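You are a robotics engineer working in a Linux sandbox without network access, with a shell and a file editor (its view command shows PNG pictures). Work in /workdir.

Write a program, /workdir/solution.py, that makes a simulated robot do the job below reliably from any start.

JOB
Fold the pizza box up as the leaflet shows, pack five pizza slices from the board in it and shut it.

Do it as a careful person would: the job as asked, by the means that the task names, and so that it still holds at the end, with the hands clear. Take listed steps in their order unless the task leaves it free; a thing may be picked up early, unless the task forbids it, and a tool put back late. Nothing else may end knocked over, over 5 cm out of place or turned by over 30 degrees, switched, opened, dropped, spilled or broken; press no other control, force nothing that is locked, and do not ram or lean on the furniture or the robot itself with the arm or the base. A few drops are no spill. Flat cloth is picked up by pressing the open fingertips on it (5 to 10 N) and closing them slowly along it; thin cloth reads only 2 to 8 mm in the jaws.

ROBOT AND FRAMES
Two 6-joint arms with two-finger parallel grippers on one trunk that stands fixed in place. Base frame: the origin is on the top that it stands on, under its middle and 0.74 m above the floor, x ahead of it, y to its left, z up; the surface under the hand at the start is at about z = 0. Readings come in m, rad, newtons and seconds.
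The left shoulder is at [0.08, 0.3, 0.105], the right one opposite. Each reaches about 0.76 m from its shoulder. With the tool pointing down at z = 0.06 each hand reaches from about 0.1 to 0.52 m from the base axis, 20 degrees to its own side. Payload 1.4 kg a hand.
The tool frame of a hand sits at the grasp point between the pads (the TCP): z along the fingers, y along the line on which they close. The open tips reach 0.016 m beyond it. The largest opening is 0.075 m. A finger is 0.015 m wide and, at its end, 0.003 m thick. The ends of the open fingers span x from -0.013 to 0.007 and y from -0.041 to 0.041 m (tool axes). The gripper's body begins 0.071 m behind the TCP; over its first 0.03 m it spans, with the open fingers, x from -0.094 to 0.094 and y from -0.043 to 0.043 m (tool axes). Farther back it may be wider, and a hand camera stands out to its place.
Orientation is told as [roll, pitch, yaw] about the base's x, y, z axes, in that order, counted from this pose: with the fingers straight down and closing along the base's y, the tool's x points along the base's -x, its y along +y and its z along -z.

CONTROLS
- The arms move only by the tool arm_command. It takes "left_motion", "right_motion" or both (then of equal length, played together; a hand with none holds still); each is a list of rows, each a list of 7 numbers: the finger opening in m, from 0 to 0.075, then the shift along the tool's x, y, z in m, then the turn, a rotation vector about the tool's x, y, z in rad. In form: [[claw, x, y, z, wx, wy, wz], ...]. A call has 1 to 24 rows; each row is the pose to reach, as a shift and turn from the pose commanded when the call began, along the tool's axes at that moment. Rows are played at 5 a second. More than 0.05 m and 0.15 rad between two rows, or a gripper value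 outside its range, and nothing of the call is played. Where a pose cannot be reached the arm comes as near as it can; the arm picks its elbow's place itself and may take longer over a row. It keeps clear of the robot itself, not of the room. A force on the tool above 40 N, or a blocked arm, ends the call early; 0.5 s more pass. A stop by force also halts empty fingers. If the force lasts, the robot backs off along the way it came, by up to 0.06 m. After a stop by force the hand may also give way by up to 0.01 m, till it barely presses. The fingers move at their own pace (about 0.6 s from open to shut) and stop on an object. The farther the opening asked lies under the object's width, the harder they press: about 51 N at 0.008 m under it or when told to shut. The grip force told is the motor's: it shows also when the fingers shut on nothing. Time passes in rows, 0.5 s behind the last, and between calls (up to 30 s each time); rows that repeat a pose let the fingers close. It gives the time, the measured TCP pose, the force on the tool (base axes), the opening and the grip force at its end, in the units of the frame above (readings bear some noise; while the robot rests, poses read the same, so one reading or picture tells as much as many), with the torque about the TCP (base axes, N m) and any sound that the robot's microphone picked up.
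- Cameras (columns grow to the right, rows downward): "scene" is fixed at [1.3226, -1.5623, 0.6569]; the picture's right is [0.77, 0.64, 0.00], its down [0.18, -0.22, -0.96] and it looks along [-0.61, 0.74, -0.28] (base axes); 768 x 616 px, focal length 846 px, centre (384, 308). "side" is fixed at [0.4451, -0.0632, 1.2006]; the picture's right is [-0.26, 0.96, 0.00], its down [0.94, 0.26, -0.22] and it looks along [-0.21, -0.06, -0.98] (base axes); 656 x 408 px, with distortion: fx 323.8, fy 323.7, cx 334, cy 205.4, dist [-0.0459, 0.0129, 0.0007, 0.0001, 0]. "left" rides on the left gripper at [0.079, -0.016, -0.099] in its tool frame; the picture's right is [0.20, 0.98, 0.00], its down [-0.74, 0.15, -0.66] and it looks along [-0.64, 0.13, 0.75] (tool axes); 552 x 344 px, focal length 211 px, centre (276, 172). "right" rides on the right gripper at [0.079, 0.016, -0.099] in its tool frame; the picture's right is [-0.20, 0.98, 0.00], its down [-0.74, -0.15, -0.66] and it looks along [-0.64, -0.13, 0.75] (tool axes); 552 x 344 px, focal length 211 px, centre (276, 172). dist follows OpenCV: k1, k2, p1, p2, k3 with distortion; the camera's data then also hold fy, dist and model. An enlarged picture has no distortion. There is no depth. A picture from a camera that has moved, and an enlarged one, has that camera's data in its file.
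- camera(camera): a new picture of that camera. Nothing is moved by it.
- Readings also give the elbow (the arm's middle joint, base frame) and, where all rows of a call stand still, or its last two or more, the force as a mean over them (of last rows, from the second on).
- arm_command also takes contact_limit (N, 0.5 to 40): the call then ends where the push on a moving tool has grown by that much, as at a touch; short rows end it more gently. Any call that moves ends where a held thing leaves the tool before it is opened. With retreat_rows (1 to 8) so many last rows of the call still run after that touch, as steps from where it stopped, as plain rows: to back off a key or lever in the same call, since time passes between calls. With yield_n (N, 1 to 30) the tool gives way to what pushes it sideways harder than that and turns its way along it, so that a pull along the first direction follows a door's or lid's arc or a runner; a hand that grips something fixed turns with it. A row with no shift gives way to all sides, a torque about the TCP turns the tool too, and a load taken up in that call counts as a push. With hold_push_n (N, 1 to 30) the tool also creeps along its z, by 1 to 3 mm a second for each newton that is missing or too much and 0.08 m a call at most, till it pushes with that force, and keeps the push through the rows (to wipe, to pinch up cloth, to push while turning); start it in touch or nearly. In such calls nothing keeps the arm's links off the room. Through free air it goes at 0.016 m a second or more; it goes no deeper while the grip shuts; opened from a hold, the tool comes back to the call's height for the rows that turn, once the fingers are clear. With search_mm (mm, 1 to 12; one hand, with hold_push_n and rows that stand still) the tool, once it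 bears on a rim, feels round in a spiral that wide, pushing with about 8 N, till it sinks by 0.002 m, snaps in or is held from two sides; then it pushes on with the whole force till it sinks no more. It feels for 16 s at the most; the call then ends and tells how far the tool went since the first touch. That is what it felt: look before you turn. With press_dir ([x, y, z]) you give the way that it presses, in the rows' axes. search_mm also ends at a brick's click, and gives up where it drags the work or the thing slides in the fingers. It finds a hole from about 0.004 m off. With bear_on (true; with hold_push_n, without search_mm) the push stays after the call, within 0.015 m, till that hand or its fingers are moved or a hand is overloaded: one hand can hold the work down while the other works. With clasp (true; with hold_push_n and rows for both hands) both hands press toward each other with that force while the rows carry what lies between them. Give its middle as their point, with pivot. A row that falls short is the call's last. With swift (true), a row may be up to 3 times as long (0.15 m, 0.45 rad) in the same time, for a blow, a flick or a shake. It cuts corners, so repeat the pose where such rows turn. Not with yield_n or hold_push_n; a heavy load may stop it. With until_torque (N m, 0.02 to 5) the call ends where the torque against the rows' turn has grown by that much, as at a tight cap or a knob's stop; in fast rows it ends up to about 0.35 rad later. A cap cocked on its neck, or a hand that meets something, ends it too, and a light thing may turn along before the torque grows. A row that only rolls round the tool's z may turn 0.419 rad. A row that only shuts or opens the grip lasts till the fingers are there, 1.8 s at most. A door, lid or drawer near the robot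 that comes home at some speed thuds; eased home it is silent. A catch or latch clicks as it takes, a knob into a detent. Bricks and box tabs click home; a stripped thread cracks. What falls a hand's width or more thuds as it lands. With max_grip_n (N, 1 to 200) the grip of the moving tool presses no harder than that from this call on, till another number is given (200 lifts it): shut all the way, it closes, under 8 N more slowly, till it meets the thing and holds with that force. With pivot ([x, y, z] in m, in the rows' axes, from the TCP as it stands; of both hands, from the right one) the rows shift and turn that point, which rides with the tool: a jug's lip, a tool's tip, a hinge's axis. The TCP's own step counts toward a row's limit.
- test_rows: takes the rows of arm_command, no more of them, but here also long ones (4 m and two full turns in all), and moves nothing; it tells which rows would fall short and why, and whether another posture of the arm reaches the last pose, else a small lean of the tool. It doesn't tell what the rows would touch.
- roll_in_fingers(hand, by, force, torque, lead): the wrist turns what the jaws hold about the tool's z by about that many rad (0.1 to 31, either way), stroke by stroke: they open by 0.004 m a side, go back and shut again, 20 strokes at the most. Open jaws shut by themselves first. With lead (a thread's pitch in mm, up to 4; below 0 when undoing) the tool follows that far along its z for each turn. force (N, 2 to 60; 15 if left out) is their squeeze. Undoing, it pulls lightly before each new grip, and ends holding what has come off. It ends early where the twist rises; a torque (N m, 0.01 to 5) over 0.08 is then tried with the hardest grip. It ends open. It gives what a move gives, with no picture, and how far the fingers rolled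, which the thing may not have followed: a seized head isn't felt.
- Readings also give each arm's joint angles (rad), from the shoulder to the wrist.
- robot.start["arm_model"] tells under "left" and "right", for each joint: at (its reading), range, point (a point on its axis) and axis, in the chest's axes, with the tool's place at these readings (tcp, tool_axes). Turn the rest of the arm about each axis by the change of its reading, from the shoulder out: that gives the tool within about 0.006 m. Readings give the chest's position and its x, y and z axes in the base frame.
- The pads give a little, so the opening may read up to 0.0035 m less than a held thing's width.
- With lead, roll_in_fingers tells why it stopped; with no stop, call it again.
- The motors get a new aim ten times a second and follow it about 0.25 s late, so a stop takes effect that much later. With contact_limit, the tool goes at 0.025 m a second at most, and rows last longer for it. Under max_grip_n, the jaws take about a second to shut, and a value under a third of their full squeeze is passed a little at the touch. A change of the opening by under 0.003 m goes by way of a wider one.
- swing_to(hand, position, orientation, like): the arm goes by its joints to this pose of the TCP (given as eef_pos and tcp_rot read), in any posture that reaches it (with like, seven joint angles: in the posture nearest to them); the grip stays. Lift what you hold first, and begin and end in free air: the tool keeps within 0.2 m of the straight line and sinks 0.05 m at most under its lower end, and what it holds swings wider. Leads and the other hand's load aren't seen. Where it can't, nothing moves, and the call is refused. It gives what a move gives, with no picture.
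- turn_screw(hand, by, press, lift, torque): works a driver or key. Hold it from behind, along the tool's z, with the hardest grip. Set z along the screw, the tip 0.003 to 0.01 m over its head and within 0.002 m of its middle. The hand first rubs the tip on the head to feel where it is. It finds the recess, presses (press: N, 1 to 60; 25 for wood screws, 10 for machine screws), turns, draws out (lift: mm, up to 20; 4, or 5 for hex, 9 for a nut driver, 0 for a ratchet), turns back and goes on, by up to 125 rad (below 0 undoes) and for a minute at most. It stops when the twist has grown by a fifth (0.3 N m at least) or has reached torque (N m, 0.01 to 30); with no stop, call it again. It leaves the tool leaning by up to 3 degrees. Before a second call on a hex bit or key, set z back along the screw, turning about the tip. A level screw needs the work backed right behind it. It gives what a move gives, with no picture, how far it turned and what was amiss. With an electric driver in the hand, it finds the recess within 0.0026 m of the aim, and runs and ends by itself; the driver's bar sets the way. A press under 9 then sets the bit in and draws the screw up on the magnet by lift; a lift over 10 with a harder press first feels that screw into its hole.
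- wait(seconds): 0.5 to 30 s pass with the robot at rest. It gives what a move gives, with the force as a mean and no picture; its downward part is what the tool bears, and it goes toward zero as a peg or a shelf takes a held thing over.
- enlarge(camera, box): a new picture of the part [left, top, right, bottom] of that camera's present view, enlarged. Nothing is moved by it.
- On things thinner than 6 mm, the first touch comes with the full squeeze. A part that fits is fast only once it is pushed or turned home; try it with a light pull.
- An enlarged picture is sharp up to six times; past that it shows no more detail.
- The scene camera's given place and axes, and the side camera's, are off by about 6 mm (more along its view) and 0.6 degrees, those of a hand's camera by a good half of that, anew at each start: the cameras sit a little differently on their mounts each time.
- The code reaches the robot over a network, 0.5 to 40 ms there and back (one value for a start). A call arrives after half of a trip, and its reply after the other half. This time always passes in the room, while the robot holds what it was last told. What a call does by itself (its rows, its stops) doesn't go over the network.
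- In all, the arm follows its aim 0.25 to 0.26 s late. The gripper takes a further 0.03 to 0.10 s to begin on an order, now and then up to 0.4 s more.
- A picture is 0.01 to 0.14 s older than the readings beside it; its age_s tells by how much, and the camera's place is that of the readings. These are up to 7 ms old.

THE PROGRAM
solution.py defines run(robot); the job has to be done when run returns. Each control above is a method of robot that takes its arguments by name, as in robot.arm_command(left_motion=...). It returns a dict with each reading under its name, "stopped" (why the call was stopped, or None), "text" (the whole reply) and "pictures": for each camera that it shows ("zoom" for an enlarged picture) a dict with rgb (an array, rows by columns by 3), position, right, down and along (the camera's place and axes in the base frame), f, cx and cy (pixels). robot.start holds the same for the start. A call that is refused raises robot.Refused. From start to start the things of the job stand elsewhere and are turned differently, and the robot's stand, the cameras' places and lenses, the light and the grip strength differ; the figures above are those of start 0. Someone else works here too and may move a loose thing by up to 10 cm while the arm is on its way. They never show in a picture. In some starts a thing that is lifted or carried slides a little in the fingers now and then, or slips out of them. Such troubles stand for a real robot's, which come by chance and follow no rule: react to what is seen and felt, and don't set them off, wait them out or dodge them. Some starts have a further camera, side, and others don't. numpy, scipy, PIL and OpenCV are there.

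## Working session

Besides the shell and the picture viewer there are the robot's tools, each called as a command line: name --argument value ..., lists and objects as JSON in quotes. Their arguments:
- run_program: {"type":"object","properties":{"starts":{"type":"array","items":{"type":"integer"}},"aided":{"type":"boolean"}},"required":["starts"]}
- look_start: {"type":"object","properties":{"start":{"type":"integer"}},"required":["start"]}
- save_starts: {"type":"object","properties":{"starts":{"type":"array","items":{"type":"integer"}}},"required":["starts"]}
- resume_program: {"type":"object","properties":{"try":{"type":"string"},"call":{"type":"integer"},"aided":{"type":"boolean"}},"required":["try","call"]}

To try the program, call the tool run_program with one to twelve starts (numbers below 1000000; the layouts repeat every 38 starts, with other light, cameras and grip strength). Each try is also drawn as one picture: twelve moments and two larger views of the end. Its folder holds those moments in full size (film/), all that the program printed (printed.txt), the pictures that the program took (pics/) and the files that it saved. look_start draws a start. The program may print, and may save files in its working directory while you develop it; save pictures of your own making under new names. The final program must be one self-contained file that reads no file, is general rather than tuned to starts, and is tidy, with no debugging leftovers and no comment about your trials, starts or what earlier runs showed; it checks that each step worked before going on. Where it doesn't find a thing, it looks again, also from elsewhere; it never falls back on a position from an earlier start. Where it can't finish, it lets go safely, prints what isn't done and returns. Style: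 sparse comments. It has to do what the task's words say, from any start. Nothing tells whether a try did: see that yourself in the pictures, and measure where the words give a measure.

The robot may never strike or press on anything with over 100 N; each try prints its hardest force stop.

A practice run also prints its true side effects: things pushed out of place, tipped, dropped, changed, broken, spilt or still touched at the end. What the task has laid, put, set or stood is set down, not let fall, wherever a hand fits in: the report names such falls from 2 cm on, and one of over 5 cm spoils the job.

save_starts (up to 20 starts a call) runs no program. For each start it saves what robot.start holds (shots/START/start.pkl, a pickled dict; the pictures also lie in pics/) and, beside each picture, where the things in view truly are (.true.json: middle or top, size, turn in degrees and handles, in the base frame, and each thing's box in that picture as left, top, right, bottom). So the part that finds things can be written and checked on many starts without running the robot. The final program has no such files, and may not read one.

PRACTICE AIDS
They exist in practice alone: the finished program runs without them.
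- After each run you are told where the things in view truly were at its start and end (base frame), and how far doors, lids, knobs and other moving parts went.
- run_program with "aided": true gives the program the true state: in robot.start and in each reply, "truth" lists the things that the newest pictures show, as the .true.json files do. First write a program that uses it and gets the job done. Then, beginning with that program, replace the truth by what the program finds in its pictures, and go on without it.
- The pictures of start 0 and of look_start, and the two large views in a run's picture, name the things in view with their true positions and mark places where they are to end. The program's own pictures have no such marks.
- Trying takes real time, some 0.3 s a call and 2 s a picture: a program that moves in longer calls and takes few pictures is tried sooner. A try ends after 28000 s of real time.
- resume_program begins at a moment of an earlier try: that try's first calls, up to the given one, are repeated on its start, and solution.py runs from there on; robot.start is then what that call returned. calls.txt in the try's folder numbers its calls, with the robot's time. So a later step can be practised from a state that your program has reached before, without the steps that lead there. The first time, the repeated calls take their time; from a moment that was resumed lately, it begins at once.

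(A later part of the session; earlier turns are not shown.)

```bash
cd /workdir; cat src/geom.py src/kin.py src/card.py src/body.py
```

```text
import math

import cv2
import numpy as np
from scipy import linalg, ndimage, optimize
from scipy.spatial.transform import Rotation

X, Y, Z = np.eye(3)
DOWN = np.diag([-1.0, 1.0, -1.0])
rad, deg = math.radians, math.degrees


def vec(*a):
    return np.array(a, float)


def unit(v):
    return v / np.linalg.norm(v)


def turn(axis, angle):
    return Rotation.from_rotvec(np.asarray(axis, float) * angle).as_matrix()


def rotvec(R):
    return Rotation.from_matrix(R).as_rotvec()


def pose(p=(0, 0, 0), R=None):
    T = np.eye(4)
    T[:3, 3] = p
    if R is not None:
        T[:3, :3] = R
    return T


def inv(T):
    return pose(-T[:3, :3].T @ T[:3, 3], T[:3, :3].T)


def apply(T, p):
    return np.asarray(p, float) @ T[:3, :3].T + T[:3, 3]


def about(point, axis, angle):
    R = turn(axis, angle)
    return pose(point - R @ point, R)


def shifted(T, d):
    return pose(T[:3, 3] + d, T[:3, :3])


def blend(A, B, s):
    w = rotvec(B[:3, :3] @ A[:3, :3].T)
    return pose(A[:3, 3] + s * (B[:3, 3] - A[:3, 3]), turn(w, s) @ A[:3, :3])


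def gap(A, B):
    return np.linalg.norm(A[:3, 3] - B[:3, 3]), np.linalg.norm(rotvec(B[:3, :3] @ A[:3, :3].T))


def wrap(a):
    return (a + math.pi) % (2 * math.pi) - math.pi


def flat_pose(x, y, yaw):
    return pose((x, y, 0), turn(Z, yaw))


def yaw_of(T):
    return math.atan2(T[1, 0], T[0, 0])


def axes(z, y):
    z = unit(np.asarray(z, float))
    y = unit(y - (y @ z) * z)
    return np.column_stack([np.cross(y, z), y, z])


class Chain:
    """Closed-form kinematics of one arm, measured off the robot's own arm model."""

    def __init__(self, start, hand):
        m = start['arm_model'][hand]
        chest = vec(*start['chest position'])
        use = [0, 1, 3, 4, 5, 6]
        self.at = np.array(m['at'])[use]
        self.range = np.array(m['range'])[use]
        self.point = np.array(m['point'])[use] + chest
        self.axis = np.array([unit(vec(*a)) for a in np.array(m['axis'])[use]])
        u, _, vt = np.linalg.svd(np.array(m['tool_axes']).T)
        self.home = pose(chest + m['tcp'], u @ vt)
        self.base = self.point[0, :2]
        self.sign = np.sign([self.axis[0, 2], 1, 1, 1, 1, 1])
        out = np.cross(self.axis[1], Z)
        self.yaw0 = math.atan2(out[1], out[0]) - self.sign[0] * self.at[0]
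        n = np.cross(self.axis[4], self.axis[5])
        s = np.linalg.solve(np.column_stack([self.axis[4], -self.axis[5], n]), self.point[5] - self.point[4])
        wrist = self.point[4] + s[0] * self.axis[4]
        self.wrist = apply(inv(self.home), wrist)
        plane = [complex(p[2], (p[:2] - self.base) @ out[:2]) for p in (*self.point[1:4], wrist)]
        self.shoulder = plane[0]
        self.links = np.diff(plane)
        self.rest = turn(Z, -self.yaw0 - self.sign[0] * self.at[0])
        self.tilt_axis = self.rest @ self.axis[4]
        self.roll_axis = self.rest @ self.axis[5]

    def frames(self, q):
        T, out = np.eye(4), []
        for p, a, d in zip(self.point, self.axis, q - self.at):
            T = T @ about(p, a, d)
            out.append(T)
        return out

    def forward(self, q):
        return self.frames(q)[-1] @ self.home

    def joints(self, Ts):
        """Joint angles for a stack of tool poses, and how far each pose is from the arm's limits (rad)."""
        Ts = np.asarray(Ts)
        R = Ts[:, :3, :3]
        w = Ts[:, :3, 3] + R @ self.wrist
        d = w[:, :2] - self.base
        yaw = np.arctan2(d[:, 1], d[:, 0])
        out = np.column_stack([np.cos(yaw), np.sin(yaw), 0 * yaw])
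        side = np.cross(Z, out)
        z = R[:, :, 2]
        lean = np.arcsin(np.clip((z * side).sum(1), -1, 1))
        pitch = np.arctan2((z * out).sum(1), z[:, 2]) % (2 * math.pi)
        z0 = self.rest @ self.home[:3, 2]
        swing = pitch - math.atan2(z0[0], z0[2]) % (2 * math.pi)
        a, b, c = self.links
        reach = w[:, 2] + 1j * np.hypot(*d.T) - c * np.exp(1j * swing) - self.shoulder
        cos = (np.abs(reach) ** 2 - abs(a) ** 2 - abs(b) ** 2) / (2 * abs(a) * abs(b))
        bend = np.arccos(np.clip(cos, -1, 1))
        d3 = bend - np.angle(b / a)
        d2 = np.angle(reach / (a + b * np.exp(1j * d3)))
        q = np.empty((len(Ts), 6))
        q[:, 0] = self.sign[0] * wrap(yaw - self.yaw0)
        q[:, 1] = self.at[1] + d2
        q[:, 2] = self.at[2] + d3
        q[:, 3] = self.at[3] + wrap(swing - d2 - d3)
        q[:, 4] = self.at[4] + np.sign(self.tilt_axis[0]) * (lean - math.asin(z0[1]))
        x = np.cross(side, z)
        x /= np.maximum(np.linalg.norm(x, axis=1, keepdims=True), 1e-9)
        roll = np.arctan2((np.cross(x, R[:, :, 0]) * z).sum(1), (x * R[:, :, 0]).sum(1))
        x0, h0 = unit(np.cross(Y, z0)), self.rest @ self.home[:3, 0]
        roll -= math.atan2(np.cross(x0, h0) @ z0, x0 @ h0)
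        q[:, 5] = self.at[5] + np.sign(self.roll_axis @ z0) * wrap(roll)
        room = np.minimum(q - self.range[:, 0], self.range[:, 1] - q).min(1)
        room = np.minimum(room, np.where(cos < 1, bend - 0.25, -0.25 - (cos - 1)))
        return q, room


# The blank in its own frame, in mm: x runs from the lid to the front wall, y across, z up.
THICK = 0.003


def _mirror(half):
    return half + [(x, -y) for x, y in reversed(half)]


def _panels():
    rows = [
        ('base', None, (0, 0), Z, _mirror([(-79, 126.5), (79, 126.5)])),
        ('front', 'base', (79, 0), -Y, _mirror([(79, 127.9), (128.1, 127.9)])),
        ('rim', 'front', (128.1, 0), -Y, _mirror([(128.1, 123.7), (134.8, 123.7)])),
        ('inner', 'rim', (134.8, 0), -Y, _mirror([(134.8, 123.7), (181.8, 120.5), (181.8, 87.3), (184.9, 85.3),
                                                  (184.9, 54.7), (181.8, 52.7)])),
        ('back', 'base', (-79, 0), Y, _mirror([(-128.2, 126.7), (-79, 126.7)])),
        ('lid', 'back', (-128.2, 0), Y, _mirror([(-276.2, 122.5), (-128.2, 122.5)])),
        ('flap', 'lid', (-276.2, 0), Y, _mirror([(-317.5, 104.5), (-276.2, 116.5)])),
    ]
    for s, t in ((1, '+'), (-1, '-')):
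        for name, parent, (x, y), axis, outline in [
            ('side', 'base', (0, 126.5), s * X, [(-76.4, 126.5), (-76.4, 175.7), (76.4, 175.7), (76.4, 126.5)]),
            ('ear', 'side' + t, (75.8, 0), -Y, [(75.8, 130.6), (75.8, 173.9), (115.4, 173.9), (135.5, 163.9), (135.5, 130.6)]),
            ('heel', 'side' + t, (-75.8, 0), Y, [(-132.2, 130.6), (-132.2, 163.9), (-112.4, 173.9), (-75.8, 173.9), (-75.8, 130.6)]),
            ('wing', 'lid', (0, 122.2), s * X, [(-269.5, 122.2), (-260, 163.3), (-180, 163.3), (-162.3, 154.6), (-145.8, 141.7),
                                                (-136, 130.5), (-134.3, 122.2)]),
        ]:
            rows.append((name + t, parent, (x, s * y), axis, [(a, s * b) for a, b in outline][::s]))
    return {name: dict(parent=parent, point=vec(x / 1000, y / 1000, THICK / 2), axis=axis, outline=np.array(outline) / 1000)
            for name, parent, (x, y), axis, outline in rows}


PANELS = _panels()
NAMES = list(PANELS)
FOLDS = NAMES[1:]
SLOTS = [np.array([(70, 51.8 * s), (74.8, 51.8 * s), (74.8, 88.6 * s), (70, 88.6 * s)])[::s] / 1000 for s in (1, -1)]


def panel_frames(folds):
    """Where each panel's flat coordinates lie in the box frame, for these fold angles (rad)."""
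    out = {'base': np.eye(4)}
    for name in FOLDS:
        p = PANELS[name]
        out[name] = out[p['parent']] @ about(p['point'], p['axis'], folds.get(name, 0.0))
    return out


def inside(outline, xy):
    a, b = outline, np.roll(outline, -1, 0)
    x, y = xy[:, :1], xy[:, 1:2]
    rise = np.where(b[:, 1] == a[:, 1], 1e-12, b[:, 1] - a[:, 1])
    cross = ((a[:, 1] > y) != (b[:, 1] > y)) & (x < a[:, 0] + (y - a[:, 1]) * (b[:, 0] - a[:, 0]) / rise)
    return cross.sum(1) % 2 == 1


def _edge_marks(step=0.005):
    """Points along all cuts and creases: panel, place, outward normal, and the fold that a crease belongs to."""
    marks = []
    for i, (name, p) in enumerate(PANELS.items()):
        others = [n for n in FOLDS if n == name or PANELS[n]['parent'] == name]
        for outline in [p['outline']] + (SLOTS if name == 'base' else []):
            for a, b in zip(outline, np.roll(outline, -1, 0)):
                length = np.linalg.norm(b - a)
                normal = vec(a[1] - b[1], b[0] - a[0]) / length
                n = round(length / step)
                for k in range(n):
                    m = a + (b - a) * (k + 0.5) / n
                    fold = -1
                    for o in others:
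                        q = PANELS[o]
                        near = abs(np.cross(q['axis'], vec(*m, 0) - q['point'])[2]) < 0.001
                        partner = PANELS[q['parent'] if o == name else o]['outline']
                        if near and inside(partner, (m + 0.0015 * normal)[None])[0]:
                            fold = FOLDS.index(o)
                    marks.append((i, *m, *normal, fold))
    marks = np.array(marks)
    return marks[:, 0].astype(int), marks[:, 1:3], marks[:, 3:5], marks[:, 5].astype(int)


MARK_PANEL, MARK_XY, MARK_NORMAL, MARK_FOLD = _edge_marks()


HANDS = ('left', 'right')
TIP = 0.016
# Convex pieces of one finger, closed, on the tool's +y side, and of the gripper's body (tool axes).
FINGER = [np.array([(x, y, z) for x0, x1, t, z in piece for x in (x0, x1) for y in (0, t)]) / 1000 for piece in (
    [(-4, 6, 3, 16), (-27, 7, 8, -8)], [(-27, 7, 8, -8), (-52, 7, 17, -32)], [(-52, 7, 17, -32), (-92, 7, 24, -43), (-92, 7, 24, -56)])]


def block(lo, hi):
    return np.array([(x, y, z) for x in (lo[0], hi[0]) for y in (lo[1], hi[1]) for z in (lo[2], hi[2])], float)


RAIL = block((-0.094, -0.047, -0.075), (0.007, 0.047, -0.054))
MOTOR = block((-0.094, -0.033, -0.2), (-0.012, 0.033, -0.075))
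MOUNT = block((-0.012, -0.028, -0.122), (0.098, 0.028, -0.088))
POST = [(vec(0, 0, 0.005), vec(0, 0, 0.07), 0.05), (vec(0, 0, 0.07), vec(-0.16, 0, 0.62), 0.025)]


def finger_pieces(opening):
    return [(p + (0, opening / 2, 0)) * (1, s, 1) for p in FINGER for s in (1, -1)]


def arm_capsules(chain, q):
    p = [apply(T, a) for T, a in zip(chain.frames(q), chain.point)]
    wrist = apply(chain.forward(q), chain.wrist)
    return [(p[0] * (1, 1, 0), p[0], 0.042), (p[0], p[1], 0.052), (p[1], p[2], 0.04), (p[2], p[2] + 0.3 * (p[3] - p[2]), 0.065),
            (p[2], p[3], 0.055), (p[3], wrist, 0.045), (wrist, wrist + 1.6 * (p[4] - wrist), 0.042)]


def capsule_hull(a, b, r):
    ball = np.vstack([np.eye(3), -np.eye(3), block(-np.ones(3), np.ones(3)) / 3 ** 0.5]) * r * 1.15
    return np.vstack([a + ball, b + ball])
```

```bash
cd /workdir; cat src/world.py src/rig.py
```

```text
def nudge(x):
    return pose(x[:3], turn(x[3:6], 1.0))


def read_pose(reply, hand):
    return pose(reply[hand + '_eef_pos'], Rotation.from_euler('xyz', reply[hand + '_tcp_rot']).as_matrix() @ DOWN)


def read_joints(reply, hand):
    return np.array(reply[hand + '_joint angles'])[[0, 1, 3, 4, 5, 6]]


def weight_torques(chain, q):
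    F = chain.frames(q)
    p = [apply(T, a) for T, a in zip(F, chain.point)]
    tool = F[-1] @ chain.home
    loads = [(1, 1.3, (p[1] + p[2]) / 2), (2, 0.9, (p[2] + p[3]) / 2), (3, 0.45, p[4]),
             (4, 0.4, apply(tool, (-0.044, 0, -0.16))), (5, 0.6, apply(tool, (-0.035, 0, -0.085)))]
    tau = np.zeros(6)
    for j in range(1, 6):
        arm = sum(m * (c - p[j]) for link, m, c in loads if link >= j)
        a = F[j][:3, :3] @ chain.axis[j]
        tau[j] = 9.81 * (arm[0] * a[1] - arm[1] * a[0])
    return tau


class View:
    """One picture, with the robot's readings at that time."""

    def __init__(self, camera, picture, reply):
        self.camera, self.reply = camera, reply
        self.rgb = picture['rgb']
        self.f, self.centre = picture['f'], vec(picture['cx'], picture['cy']) - 0.5
        if 'dist' in picture:
            K = np.array([[self.f, 0, self.centre[0]], [0, picture.get('fy', self.f), self.centre[1]], [0, 0, 1]])
            K2 = K.copy()
            K2[1, 1] = self.f
            self.rgb = cv2.undistort(self.rgb, K, np.array(picture['dist'], float), None, K2)
        u, _, vt = np.linalg.svd(np.column_stack([picture['right'], picture['down'], picture['along']]))
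        self.told = pose(picture['position'], u @ vt)
        self.log = np.log(self.rgb.astype(np.float32) + 12)
        self.gray = self.log.mean(2)
        self.size = vec(*self.gray.shape[::-1])
        self.slip = np.zeros(6)
        self.hidden = None

    def project(self, eye, points):
        q = (points - eye[:3, 3]) @ eye[:3, :3]
        return q[..., :2] / np.maximum(q[..., 2:], 1e-3) * self.f + self.centre, q[..., 2]

    def within(self, uv, margin=0):
        return ((uv > margin) & (uv < self.size - 1 - margin)).all(-1)

    def sample(self, image, uv, outside=np.nan):
        uv = np.clip(uv, -1e4, 1e4).astype(np.float32)
        return cv2.remap(image, uv[..., 0], uv[..., 1], cv2.INTER_LINEAR, borderValue=(outside,) * 4)


class World:
    """A running estimate of the box's place and folds, and of the errors of the arms and cameras."""

    ARM = [0.005] * 3 + [0.015] * 3 + [0.015] * 3 + [0.05] * 3 + [0.002, 0.003, 0.006, 0.004] + [0.004] * 2
    LENS = [0.003] * 3 + [0.005] * 3
    FIXED = [0.01] * 3 + [0.012] * 3
    SLIP = vec(0.0005, 0.0005, 0.0005, 0.002, 0.002, 0.002)

    def __init__(self, start):
        self.chain = {h: Chain(start, h) for h in HANDS}
        parts = {'box': [0.0] * 6, 'folds': [0.0] * len(FOLDS), 'scene': self.FIXED, 'side': self.FIXED}
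        for h in HANDS:
            parts[h + ' arm'], parts[h] = self.ARM, self.LENS
        ends = np.cumsum([len(p) for p in parts.values()])
        self.part = {k: np.arange(e - len(p), e) for (k, p), e in zip(parts.items(), ends)}
        self.x = np.zeros(ends[-1])
        self.P = np.diag(np.concatenate(list(parts.values())) ** 2)

    def box(self, x=None):
        b = (self.x if x is None else x)[self.part['box']]
        return flat_pose(b[0], b[1], b[2]) @ nudge([0, 0, b[3], b[4], b[5], 0])

    def folds(self, x=None):
        return dict(zip(FOLDS, (self.x if x is None else x)[self.part['folds']]))

    def fold(self, name):
        return self.x[self.index(name)]

    def index(self, name):
        return self.part['folds'][FOLDS.index(name)]

    def assume(self, i, value, spread):
        self.x[i] = value
        self.P[i, :] = self.P[:, i] = 0
        self.P[i, i] = np.square(spread)

    def put_box(self, T, shift=0.01, twist=0.03):
        self.assume(self.part['box'], [T[0, 3], T[1, 3], yaw_of(T), 0, 0, 0], [shift, shift, twist, 0, 0, 0])

    def loosen(self, shift, twist):
        i = self.part['box'][:3]
        self.P[i, i] += np.square([shift, shift, twist])

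    def joint_error(self, hand, tau, x):
        e = x[self.part[hand + ' arm']]
        d = e[6:12].copy()
        d[1:5] += e[12:16] * (tau[1:5] - (6, 3.5, 0, 0))
        d[3:5] += e[16:18] * np.tanh(tau[3:5] / 0.05)
        return d

    def tool(self, hand, reply, x=None, tau=None):
        """Where the tool truly is at these readings."""
        x = self.x if x is None else x
        chain, q = self.chain[hand], read_joints(reply, hand)
        tau = weight_torques(chain, q) if tau is None else tau
        true = nudge(x[self.part[hand + ' arm']]) @ chain.forward(q + self.joint_error(hand, tau, x))
        return true @ inv(chain.forward(q)) @ read_pose(reply, hand)

    def motor_joints(self, hand, Ts):
        """The joint readings at which the tool truly is at these poses, and the room to the joints' ends."""
        chain = self.chain[hand]
        q, room = chain.joints(inv(nudge(self.x[self.part[hand + ' arm']])) @ np.asarray(Ts))
        return np.array([a - self.joint_error(hand, weight_torques(chain, a), self.x) for a in q]), room

    def eye(self, view, x=None, slip=None):
        x = self.x if x is None else x
        slip = view.slip if slip is None else slip
        error = nudge(x[self.part[view.camera]])
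        if view.camera not in HANDS:
            return view.told @ error @ nudge(slip * 0.2)
        mount = inv(read_pose(view.reply, view.camera)) @ view.told
        return self.tool(view.camera, view.reply, x) @ nudge(slip) @ mount @ error

    def robot_mask(self, view):
        eye = self.eye(view)
        hulls = [capsule_hull(*c) for c in POST]
        for h in HANDS:
            tool = self.tool(h, view.reply)
            pieces = finger_pieces(view.reply[h + '_width']) + [RAIL]
            capsules = arm_capsules(self.chain[h], read_joints(view.reply, h))
            if h == view.camera:
                capsules = capsules[:3]
            else:
                pieces += [MOTOR, MOUNT]
            hulls += [apply(tool, p) for p in pieces] + [capsule_hull(*c) for c in capsules]
        mask = np.zeros(view.gray.shape, np.uint8)
        for points in hulls:
            depth = (points - eye[:3, 3]) @ eye[:3, 2] - 0.02
            front, behind = np.nonzero(depth > 0)[0], np.nonzero(depth <= 0)[0]
            if not len(front):
                continue
            cuts = [points[i] + (points[j] - points[i]) * depth[i] / (depth[i] - depth[j]) for i in front for j in behind]
            uv = view.project(eye, np.array(list(points[front]) + cuts))[0]
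            cv2.fillConvexPoly(mask, cv2.convexHull(np.clip(uv, -2e4, 2e4).astype(np.int32)), 1)
        return cv2.dilate(mask, np.ones((7, 7), np.uint8)).astype(np.float32)

    def frames(self, x=None):
        box = self.box(x)
        return np.array([box @ T for T in panel_frames(self.folds(x)).values()])

    def marks(self, view, x=None):
        """The edge points that this view should show."""
        x = self.x if x is None else x
        eye, frames = self.eye(view, x), self.frames(x)
        local = np.einsum('pji,pj->pi', frames[:, :3, :3], eye[:3, 3] - frames[:, :3, 3])
        seen_from = local[MARK_PANEL]
        upper = seen_from[:, 2] > THICK / 2
        place = np.column_stack([MARK_XY, np.where(upper, THICK, 0.0)])
        ray = seen_from - place
        length = np.linalg.norm(ray, axis=1)
        R = frames[MARK_PANEL, :3, :3]
        points = np.einsum('nij,nj->ni', R, place) + frames[MARK_PANEL, :3, 3]
        angle = np.abs(x[self.part['folds']])[MARK_FOLD]
        crease = MARK_FOLD >= 0
        ridge = crease & (angle < 0.2)
        keep = ~crease | (ridge & upper & (MARK_PANEL == MARK_FOLD + 1)) | (crease & ~upper & (angle > 0.9))
        keep &= np.abs(ray[:, 2]) > 0.1 * length
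        uv, depth = view.project(eye, points)
        keep &= (depth > 0.03) & view.within(uv, -20)
        index = np.nonzero(keep)[0]
        clear = np.ones(len(index), bool)
        for i, name in enumerate(NAMES):
            p = (points[index] - frames[i, :3, 3]) @ frames[i, :3, :3]
            a, b = p[:, 2] - THICK / 2, local[i, 2] - THICK / 2
            through = np.nonzero((a * b < 0) & (MARK_PANEL[index] != i))[0]
            s = (a[through] / (a[through] - b))[:, None]
            clear[through[inside(PANELS[name]['outline'], p[through, :2] * (1 - s) + local[i, :2] * s)]] = False
        index = index[clear]
        out = np.einsum('nij,nj->ni', R[index, :, :2], MARK_NORMAL[index])
        along = view.project(eye, points[index] + 0.001 * np.cross(R[index, :, 2], out))[0] - uv[index]
        across = view.project(eye, points[index] + 0.001 * out)[0] - uv[index]
        scale = np.linalg.norm(along, axis=1) + 1e-9
        normal = along[:, ::-1] * (1, -1) / scale[:, None]
        width = (across * normal).sum(1)
        band = (ray[index, :2] * MARK_NORMAL[index]).sum(1) / length[index] * THICK * view.f / depth[index]
        return dict(index=index, place=place[index], uv=uv[index], normal=normal * np.sign(width)[:, None], width=np.abs(width),
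                    weight=np.minimum(1, scale), ridge=ridge[index], cut=~crease[index], band=band)

    def evidence(self, view, m, reach):
        """How much each place across each mark looks like that edge, in half pixels; and where it can't be seen."""
        if view.hidden is None:
            view.hidden = self.robot_mask(view)
        pad = 24
        steps = np.arange(-2 * reach - pad, 2 * reach + pad + 1) / 2
        line = m['uv'][:, None] + m['normal'][:, None] * steps[:, None]
        along = m['normal'][:, None, ::-1] * (1, -1)
        profile = np.mean([view.sample(view.gray, line + k * along) for k in (-2, 0, 2)], 0)
        blind = ndimage.maximum_filter1d(np.isnan(profile) | (view.sample(view.hidden, line, 1) > 0), 7)
        profile = np.nan_to_num(profile, nan=4.0)
        slope = 2 * ndimage.gaussian_filter1d(profile, 1.5, order=1)
        rising = np.where(m['cut'] & (m['band'] > 1), 0.0, np.where(m['cut'], 0.6, 0.8))[:, None]
        strength = np.maximum(np.tanh(-slope / 0.09), rising * np.tanh(slope / 0.09)) ** 2
        peak = np.abs(slope)
        for sigma, rows in ((2.5, m['width'] < 0.9), (4.5, (m['width'] >= 0.9) & (m['width'] < 1.6)), (7.0, m['width'] >= 1.6)):
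            rows = rows & m['ridge']
            dip = ndimage.gaussian_filter1d(profile[rows] - profile[rows].mean(1, keepdims=True), sigma, order=2) * sigma ** 2
            even = np.abs(ndimage.gaussian_filter1d(profile[rows], sigma, order=1) * sigma) < 0.04
            strength[rows] = 0.5 * np.tanh(np.maximum(dip, 0) / 0.02) ** 2 * (dip < 0.07) * even
            peak[rows] = dip
        strength *= (peak >= np.roll(peak, 1, 1)) & (peak > np.roll(peak, -1, 1)) & ~blind
        return strength[:, pad:-pad], blind[:, pad:-pad]

    def slopes(self, view, m):
        """How far each mark moves across its edge per unit of each unknown, and of the view's own slip."""
        def pixels(frames, eye):
            T = frames[MARK_PANEL[m['index']]]
            points = np.einsum('nij,nj->ni', T[:, :3, :3], m['place']) + T[:, :3, 3]
            return (view.project(eye, points)[0] * m['normal']).sum(1)

        frames, eye = self.frames(), self.eye(view)
        now = pixels(frames, eye)
        J = np.zeros((len(now), len(self.x) + 6))
        shape = np.r_[self.part['box'], self.part['folds']]
        for i in np.r_[shape, self.part[view.camera], self.part.get(view.camera + ' arm', [])].astype(int):
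            if self.P[i, i] > 0:
                x = self.x.copy()
                x[i] += 1e-5
                J[:, i] = ((pixels(self.frames(x), eye) if i in shape else pixels(frames, self.eye(view, x))) - now) / 1e-5
        for i, d in enumerate(np.eye(6)):
            J[:, len(self.x) + i] = (pixels(frames, self.eye(view, slip=view.slip + 1e-5 * d)) - now) / 1e-5
        return J

    def fit(self, views):
        """Moves the estimate to where the pictures show the card's edges. Gives the share of them found."""
        n, x0 = len(self.x), self.x.copy()
        value, basis = np.linalg.eigh(self.P)
        root = linalg.block_diag((basis * np.sqrt(np.maximum(value, 0)))[:, value > 1e-14], *[np.diag(self.SLIP)] * len(views))
        z = np.zeros(root.shape[1])
        rng = np.random.default_rng(0)
        for stage, most in enumerate((70, 12, 5)):
            sets = [(k, v, m) for k, v in enumerate(views) for m in [self.marks(v)] if len(m['index']) > 5]
            if not sets:
                self.x = x0
                return 0.0
            rows = []
            for k, v, m in sets:
                J = self.slopes(v, m)
                rows.append(J[:, :n] @ root[:n] + J[:, n:] @ root[n + 6 * k:n + 6 * k + 6])
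            A = np.vstack(rows)
            spread = np.percentile(np.linalg.norm(A, axis=1), 90)
            reach = int(np.clip(3 * spread, 5, most))
            strength, blind = (np.vstack(a) for a in zip(*[self.evidence(v, m, reach) for _, v, m in sets]))
            weight = np.concatenate([m['weight'] for _, _, m in sets])
            u, s, vt = np.linalg.svd(A, full_matrices=False)
            vt = vt[s > 0.05]
            tries = 1 if stage == 2 else int(np.clip(2 * reach, 8, 120))
            start = rng.normal(size=(tries, len(vt))) * min(0.9, reach / spread / 3)
            start[0] = 0
            step, H, found, at = self.climb(A @ vt.T, strength, weight, reach, vt @ z, start)
            z = z + vt.T @ step
            self.x = x0 + root[:n] @ z
            for k, v in enumerate(views):
                v.slip = root[n + 6 * k:n + 6 * k + 6] @ z
        weight = weight * ~blind[np.arange(len(at)), at] * np.concatenate([m['cut'] for _, _, m in sets])
        share = (weight * found).sum() / (weight.sum() + 5)
        if share < 0.3:
            self.x = x0
            for v in views:
                v.slip = np.zeros(6)
        else:
            gain = root[:n] @ vt.T
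            self.P = self.P - gain @ (np.eye(len(H)) - np.linalg.inv(H)) @ gain.T
        return share

    @staticmethod
    def climb(A, strength, weight, reach, z, steps):
        places = np.arange(-2 * reach, 2 * reach + 1) / 2
        rows = np.arange(len(A))
        for blur in np.geomspace(max(1.2, reach / 5), 0.9 if reach < 8 else 1.5, 4):
            kernel = np.exp(-0.5 * (np.arange(-int(6 * blur), int(6 * blur) + 1) / 2 / blur) ** 2)
            mass = ndimage.correlate1d(strength, kernel, mode='constant')
            moment = ndimage.correlate1d(strength * places, kernel, mode='constant')
            for _ in range(4):
                at = np.clip(np.round(2 * (steps @ A.T + reach)).astype(int), 0, len(places) - 1)
                a = mass[rows, at]
                pull = weight * a / (a + 0.15) * 0.25 / blur ** 2
                H = (A.T * pull[:, None].astype(np.float32)) @ A + np.eye(A.shape[1])
                steps = np.linalg.solve(H, ((pull * moment[rows, at] / (a + 1e-9)) @ A - z)[..., None])[..., 0]
            score = 0.5 * (weight * np.minimum(a, 1)).sum(1) - 0.5 * ((z + steps) ** 2).sum(1)
            order = np.argsort(-score)[:max(3, len(steps) // 2)]
            steps = steps[order]
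        best = order[0]
        return steps[0], H[best], np.minimum(a[best], 1), at[best]


STIFFNESS = vec(200, 220, 220, 12, 11, 10)


def tip_pose(point, R, side=0.0):
    """The tool pose that puts the fingertips' middle (or the spot `side` along the tool's y) at the point."""
    return pose(point - R @ vec(0, side, TIP), R)


class Step:
    """One aim of a hand: true tool pose, opening, and a force that it is to exert at a point."""

    def __init__(self, T, jaw=None, force=None, at=None):
        self.T, self.jaw = T, jaw
        self.wrench = np.zeros(6)
        if force is not None:
            at = apply(T, (0, 0, TIP)) if at is None else at
            self.wrench = np.r_[force, np.cross(at - T[:3, 3], force)]


class Rig:
    def __init__(self, robot):
        self.robot, self.now = robot, robot.start
        self.world = World(robot.start)
        self.command = {h: read_pose(self.now, h) for h in HANDS}
        self.aim = {h: Step(self.tool(h), min(0.075, self.now[h + '_width'])) for h in HANDS}
        self.synced = {h: False for h in HANDS}

    def call(self, name, **args):
        reply = getattr(self.robot, name)(**args)
        if 'left_eef_pos' in reply:
            self.now = reply
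        return reply

    def tool(self, hand):
        return self.world.tool(hand, self.now)

    def motor_poses(self, hand, steps):
        chain = self.world.chain[hand]
        out = []
        for step, q in zip(steps, self.world.motor_joints(hand, [s.T for s in steps])[0]):
            if step.wrench.any():
                q = q + self.jacobian(hand, q).T @ step.wrench / STIFFNESS
            out.append(chain.forward(q))
        return out

    def jacobian(self, hand, q):
        chain = self.world.chain[hand]
        F = chain.frames(q)
        tcp = (F[-1] @ chain.home)[:3, 3]
        axis = np.array([T[:3, :3] @ a for T, a in zip(F, chain.axis)])
        point = np.array([apply(T, p) for T, p in zip(F, chain.point)])
        return np.hstack([np.cross(axis, tcp - point), axis]).T

    def between(self, hand, steps, pace, twist):
        """Fills in rows between the steps, so that none is longer than pace (m) and twist (rad)."""
        out, a = [], self.aim[hand]
        for b in steps:
            jaw = a.jaw if b.jaw is None else b.jaw
            d, angle = gap(a.T, b.T)
            n = max(1, math.ceil(max(d / pace, angle / twist, np.abs(b.wrench - a.wrench)[:3].max() / 4) - 0.01))
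            for s in np.arange(1, n + 1) / n:
                row = Step(blend(a.T, b.T, s), jaw)
                row.wrench = a.wrench + s * (b.wrench - a.wrench)
                out.append(row)
            a = out[-1]
        return out

    def move(self, hand, *steps, pace=0.03, twist=0.13, rest=0, **options):
        rows = self.between(hand, [s if isinstance(s, Step) else Step(s) for s in steps], pace, twist)
        rows += rows[-1:] * rest
        aims, last = [], self.command[hand]
        for row, T in zip(rows, self.motor_poses(hand, rows)):
            d, angle = gap(last, T)
            n = max(1, math.ceil(max(d / 0.048, angle / 0.145)))
            aims += [(blend(last, T, k / n), row) for k in range(1, n + 1)]
            last = T
        for k in range(0, len(aims), 24):
            part = aims[k:k + 24]
            shifts = [inv(self.command[hand]) @ T for T, _ in part]
            motion = [[float(np.clip(row.jaw, 0, 0.075)), *D[:3, 3].tolist(), *rotvec(D[:3, :3]).tolist()]
                      for D, (_, row) in zip(shifts, part)]
            stopped = self.call('arm_command', **{hand + '_motion': motion}, **options)['stopped']
            self.command[hand], self.aim[hand] = part[-1]
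            if stopped:
                self.command[hand] = read_pose(self.now, hand)
                self.aim[hand] = Step(self.tool(hand), part[-1][1].jaw)
                self.synced[hand] = False
                return stopped

    def swing(self, hand, T):
        q = self.world.motor_joints(hand, [T])[0][0]
        M = self.world.chain[hand].forward(q)
        self.call('swing_to', hand=hand, position=M[:3, 3].tolist(), like=np.insert(q, 2, 0).tolist(),
                  orientation=Rotation.from_matrix(M[:3, :3] @ DOWN).as_euler('xyz').tolist())
        self.command[hand], self.aim[hand], self.synced[hand] = M, Step(T, self.aim[hand].jaw), True

    def view(self, camera, around=None, half=0.3):
        if around is None:
            return View(camera, self.call('camera', camera=camera)['pictures'][camera], self.now)
        whole = View(camera, self.robot.start['pictures'][camera], self.now)
        centre, depth = whole.project(self.world.eye(whole), np.asarray(around, float))
        size = np.minimum(whole.size, whole.size / whole.size[0] * 2 * half * whole.f / depth)
        corner = np.clip(centre - size / 2, 0, whole.size - size)
        box = [int(a) for a in (*corner, *(corner + size))]
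        return View(camera, self.call('enlarge', camera=camera, box=box)['pictures']['zoom'], self.now)
```

```bash
cd /workdir; cat src/dbg.py src/dev.py src/e4.py
```

```text
def draw(w, view, name):
    im = view.rgb.copy()
    if view.hidden is not None:
        im[..., 1] = np.where(view.hidden > 0, np.minimum(255, im[..., 1].astype(int) + 25), im[..., 1])
    m = w.marks(view)
    for p, c in zip(m['uv'], m['cut']):
        cv2.circle(im, (int(round(p[0] * 4)), int(round(p[1] * 4))), 4, (0, 0, 255) if c else (255, 0, 0), -1, shift=2)
    cv2.imwrite(name, im[..., ::-1])


import pickle
LOG = open('log.txt', 'w')
np.set_printoptions(suppress=True, precision=1, linewidth=200)
SHORT = {'front wall': 'front', 'wall top': 'rim', 'inner wall': 'inner', 'back wall': 'back', 'lid': 'lid', 'lid flap': 'flap',
         'left side': 'side-', 'right side': 'side+', 'left front ear': 'ear-', 'right front ear': 'ear+',
         'left back ear': 'heel-', 'right back ear': 'heel+', 'left lid wing': 'wing-', 'right lid wing': 'wing+'}
TRUTH = dict(folds={}, seen=set(), box=None, slices=[], board=None)
RECORD = []


def log(*a):
    print(*a, file=LOG, flush=True)


def note(reply):
    if not reply.get('truth'):
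        return
    TRUTH['seen'] = set()
    TRUTH['slices'] = []
    for t in reply['truth']:
        n = t['name'].replace('pizza box ', '')
        if n in SHORT:
            TRUTH['folds'][SHORT[n]] = t['now']; TRUTH['seen'].add(SHORT[n])
        elif n == 'pizza box':
            TRUTH['box'] = t
        elif n == 'pizza slice':
            TRUTH['slices'].append(t)
        elif n == 'board':
            TRUTH['board'] = t


_call = Rig.call


def _logged(self, name, **args):
    r = _call(self, name, **args)
    note(r)
    if 'left_eef_pos' in r:
        RECORD.append(dict(name=name, args=args, reply={k: v for k, v in r.items() if k not in ('pictures', 'text')}))
    if r.get('stopped'):
        log('   stopped:', r['stopped'][:110])
    for k in r:
        if 'sound' in k or 'heard' in k or 'micro' in k:
            log('   SOUND', k, r[k])
    return r


Rig.call = _logged


def true_box():
    b = TRUTH['box']
    return flat_pose(b['centre'][0], b['centre'][1], rad(b['yaw'] - 90))


def show(g, h, tag=''):
    b = TRUTH['box']
    T = g.tool(h); B = g.world.box()
    w = g.now[h + '_width']
    tips = [apply(inv(B) @ T, (0, s * w / 2, TIP)) * 1000 for s in (1, -1)]
    e = np.degrees(rotvec(T[:3, :3] @ g.aim[h].T[:3, :3].T))
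    ang = ' '.join(f"{k}={v:.0f}{'' if k in TRUTH['seen'] else '?'}" for k, v in sorted(TRUTH['folds'].items()) if abs(v) > 0.5)
    log(f"{tag} {h[0]} tips={tips[0]}{tips[1] if w > 0.002 else ''} rerr={e} F={g.now[h+'_force']} g={g.now[h+'_gripper_force']:.0f}" + (f" box={b['centre']} {b['yaw']:.0f} t{b['tilt']} {ang}" if b else ''))


def calibrate0(g, h, spots):
    w = g.world
    for p, yaw, lean in spots:
        p = apply(w.box(), p)
        d = p[:2] - w.chain[h].base
        a = math.atan2(d[1], d[0])
        R = turn(Z, a) @ turn(Y, -rad(lean[0])) @ turn(X, rad(lean[1])) @ turn(Z, rad(yaw)) @ DOWN
        g.swing(h, tip_pose(p, R)); g.move(h, g.aim[h].T, rest=1)
        v = g.view(h); s = w.fit([v])
        log('cal', h, round(s, 2), w.x[:3] * [1e3, 1e3, 57.3], w.x[w.part[h]][:3] * 1e3)


def save(g, name='state.pkl'):
    pickle.dump(dict(x=g.world.x, P=g.world.P, command=g.command, aim={h: (a.T, a.jaw, a.wrench) for h, a in g.aim.items()}, truth=TRUTH, record=RECORD,
                     start={k: v for k, v in g.robot.start.items()}), open(name, 'wb'))


def pry(g, h, H, out, L, a, flip, phis, N=12, grip=6, pitch=0):
    along = np.cross(Z, out)
    R0 = turn(out, rad(pitch)) @ axes(-Z, flip * out)
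    A = H - a * out + THICK * Z
    span = L + a
    dz = 0
    def at(phi, w, lift=0.0, force=0):
        R = turn(along, -phi) @ R0
        return Step(tip_pose(A + (lift + dz) * Z, R, -flip * w / 2), w, -force * Z, A)
    w0 = min(0.075, span + 0.005)
    phi0 = -math.asin(THICK / w0) - 0.005
    g.swing(h, at(phi0, w0, 0.06).T)
    g.move(h, at(phi0, w0, 0.008), rest=2); show(g, h, 'hover')
    g.world.fit([g.view(h)])
    for k in range(4):
        g.move(h, at(phi0, w0, 0, 5), pace=0.004, rest=1); show(g, h, 'down')
        f = g.now[h + '_force'][2]
        if 3 < f < 7: break
        dz += np.clip((f - 5) / 3000, -0.0015, 0.003)
    log('dz', dz)
    s = at(phi0, span, 0, 5); s.jaw = 0
    g.move(h, s, pace=0.002, rest=3, max_grip_n=grip); show(g, h, 'shut')
    s = at(phi0, span, 0, N); s.jaw = 0
    g.move(h, s); show(g, h, 'press')
    g.view('scene', A + 0.03 * out, 0.1)
    for phi in phis:
        phi = rad(phi)
        w = a * math.cos(phi) + math.sqrt(L * L - (a * math.sin(phi)) ** 2)
        s = at(phi, w, 0, N); s.jaw = 0
        g.move(h, s, twist=0.05); show(g, h, f'roll{deg(phi):.0f}')
    g.view('scene', A + 0.03 * out, 0.12)
    return at


def run(robot):
    g = Rig(robot); note(robot.start)
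    w = g.world
    w.put_box(true_box())
    g.swing('left', pose((0.12, 0.55, 0.15), turn(Z, 1.2) @ DOWN))
    calibrate0(g, 'right', [((0.05, -0.1, 0.09), 0, (10, 0)), ((0.08, 0.0, 0.08), 80, (10, 0)), ((0.0, -0.1, 0.08), -80, (0, 20)),
                            ((0.1, 0.1, 0.08), 0, (25, 0)), ((-0.02, -0.12, 0.08), 20, (-10, -25))])
    B = w.box(); U, V = B[:3, 0], B[:3, 1]
    h = 'right'
    at = pry(g, h, apply(B, (0, -0.1265, 0)), -V, 0.0492, 0.014, -1, (0, 5, 10, 20, 30, 40, 50), N=14, grip=7)
    s = at(rad(50), 0.075, 0, 12)
    g.move(h, s, rest=2); show(g, h, 'open')
    g.view('scene', apply(B, (0, -0.13, 0.02)), 0.12)
    g.move(h, at(rad(50), 0.075, 0.01), at(rad(20), 0.075, 0.08)); show(g, h, 'off')
    g.view('scene', apply(B, (0, -0.13, 0.02)), 0.2)
    g.call('wait', seconds=20); show(g, h, 'wait')
    save(g)
```

```bash
cd /workdir; ls start0/pics pics runs/008_start1 runs/008_start1/pics; cat runs/008_start1/log.txt | cut -c1-220
```

```text
pics:
all_scene0.png
all_scene1.png
all_side0.png
all_side1.png
f01.png
f04.png
f06.png
f07.png
f08.png
f09.png
f10.png
f11.png
f12.png
f13.png
f14.png
f15.png
f16.png
f17.png
f18.png
f19.png
f20.png
f21.png
f22.png
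f23.png
f24.png
f25.png
f26.png
f27.png
f28.png
f29.png
f30.png
f31.png
f32.png
f33.png
leaf.png
m.png
rect.npy

runs/008_start1:
calls.txt
film
film.png
log.txt
pics
printed.txt
solution.py
state.pkl

runs/008_start1/pics:
000_left.json
000_left.png
000_right.json
000_right.png
000_scene.json
000_scene.png
000_side.json
000_side.png
004_right.json
004_right.png
008_right.json
008_right.png
011_right.json
011_right.png
015_right.json
015_right.png
018_right.json
018_right.png
022_right.json
022_right.png
027_zoom.json
027_zoom.png
037_zoom.json
037_zoom.png
040_zoom.json
040_zoom.png
042_zoom.json
042_zoom.png

start0/pics:
000_left.json
000_left.png
000_right.json
000_right.png
000_scene.json
000_scene.png
000_side.json
000_side.png
cal right 0.81 [ 305.7 -133.     0.8] [ 0.  -0.7 -0.3]
cal right 0.73 [ 308.4 -129.6    0.7] [1.  0.  0.8]
cal right 0.81 [ 308.5 -129.6    0.9] [1.6 0.5 0.4]
cal right 0.67 [ 307.9 -129.6    0.8] [1.3 0.7 0.5]
cal right 0.66 [ 307.7 -128.9    0.9] [ 1.5 -0.1  0.9]
hover r tips=[   0.3 -114.6   10.9][   0.7 -182.5    7.9] rerr=[-0.3 -0.1  0.3] F=[0.3, -0.2, 0.8] g=0 box=[0.298, -0.133, 0.002] 91 t0 
down r tips=[   0.4 -114.1    2. ][   0.8 -181.9   -0.6] rerr=[-0.6 -0.2  0.4] F=[-0.5, 0.4, 9.0] g=0 box=[0.298, -0.133, 0.002] 91 t0 
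down r tips=[   0.6 -114.4    2.2][   0.9 -182.2   -0.4] rerr=[-0.6 -0.2  0.3] F=[-0.9, 0.2, 5.8] g=0 box=[0.298, -0.133, 0.002] 91 t0 
dz 0.0013333333333333333
shut r tips=[   0.6 -116.7    2.3][   0.9 -176.4   -0. ] rerr=[-0.6 -0.2  0.3] F=[-1.1, -2.8, 4.5] g=5 box=[0.299, -0.135, 0.002] 91 t0 
press r tips=[   0.6 -117.5    1.4][   0.7 -177.2   -0.8] rerr=[-0.8 -0.1  0.2] F=[-0.1, -0.1, 15.6] g=6 box=[0.299, -0.135, 0.002] 91 t0 
roll0 r tips=[   0.7 -116.4    1.6][   0.9 -176.5    1.9] rerr=[-0.3 -0.2  0.2] F=[0.1, -2.5, 16.9] g=5 box=[0.299, -0.135, 0.002] 91 t0 side-=3
roll5 r tips=[   1.6 -120.3    1.9][   1.5 -164.2    5.4] rerr=[ 0.5 -0.2 -0.1] F=[-1.7, -1.0, 13.6] g=0 box=[0.299, -0.135, 0.002] 90 t0 
roll10 r tips=[   2.6 -123.1    2.3][   2.5 -152.4    6.5] rerr=[ 1.8 -0.4 -0.1] F=[-3.2, 2.0, 6.5] g=0 box=[0.3, -0.138, 0.002] 90 t0 
roll20 r tips=[   9.8 -130.6    3.7] rerr=[ 3.  -2.2 -1.2] F=[0.3, -0.4, 0.6] g=20 box=[0.303, -0.142, 0.002] 90 t0 
roll30 r tips=[  14.  -122.1    3.3] rerr=[ 4.9 -3.5 -1.4] F=[-1.9, -2.6, 0.5] g=25 box=[0.303, -0.139, 0.002] 91 t0 
roll40 r tips=[  13.4 -117.8    2.7] rerr=[ 5.5 -3.8 -1.5] F=[-1.5, -3.1, 3.0] g=26 box=[0.302, -0.136, 0.002] 91 t0 
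roll50 r tips=[  12.5 -114.7    2.1] rerr=[ 5.5 -4.4 -1.7] F=[-0.1, -3.8, 4.8] g=25 box=[0.301, -0.134, 0.002] 91 t0 
open r tips=[  11.9 -113.5    1.7][   9.6 -160.2   58.9] rerr=[-0.7 -3.2  1. ] F=[4.6, 2.0, 15.4] g=0 box=[0.301, -0.134, 0.002] 91 t0 
off r tips=[   1.1 -115.7   83.5][  -0.2 -185.4  111.1] rerr=[-1.6 -0.5 -0.8] F=[-0.3, 1.1, -1.3] g=0 box=[0.301, -0.133, 0.002] 91 t0 
wait r tips=[   0.5 -112.9   84.1][   0.1 -183.   110.6] rerr=[-0.7 -0.3 -0.1] F=[1.1, 0.9, 0.6] g=0 box=[0.301, -0.133, 0.002] 91 t0 
```

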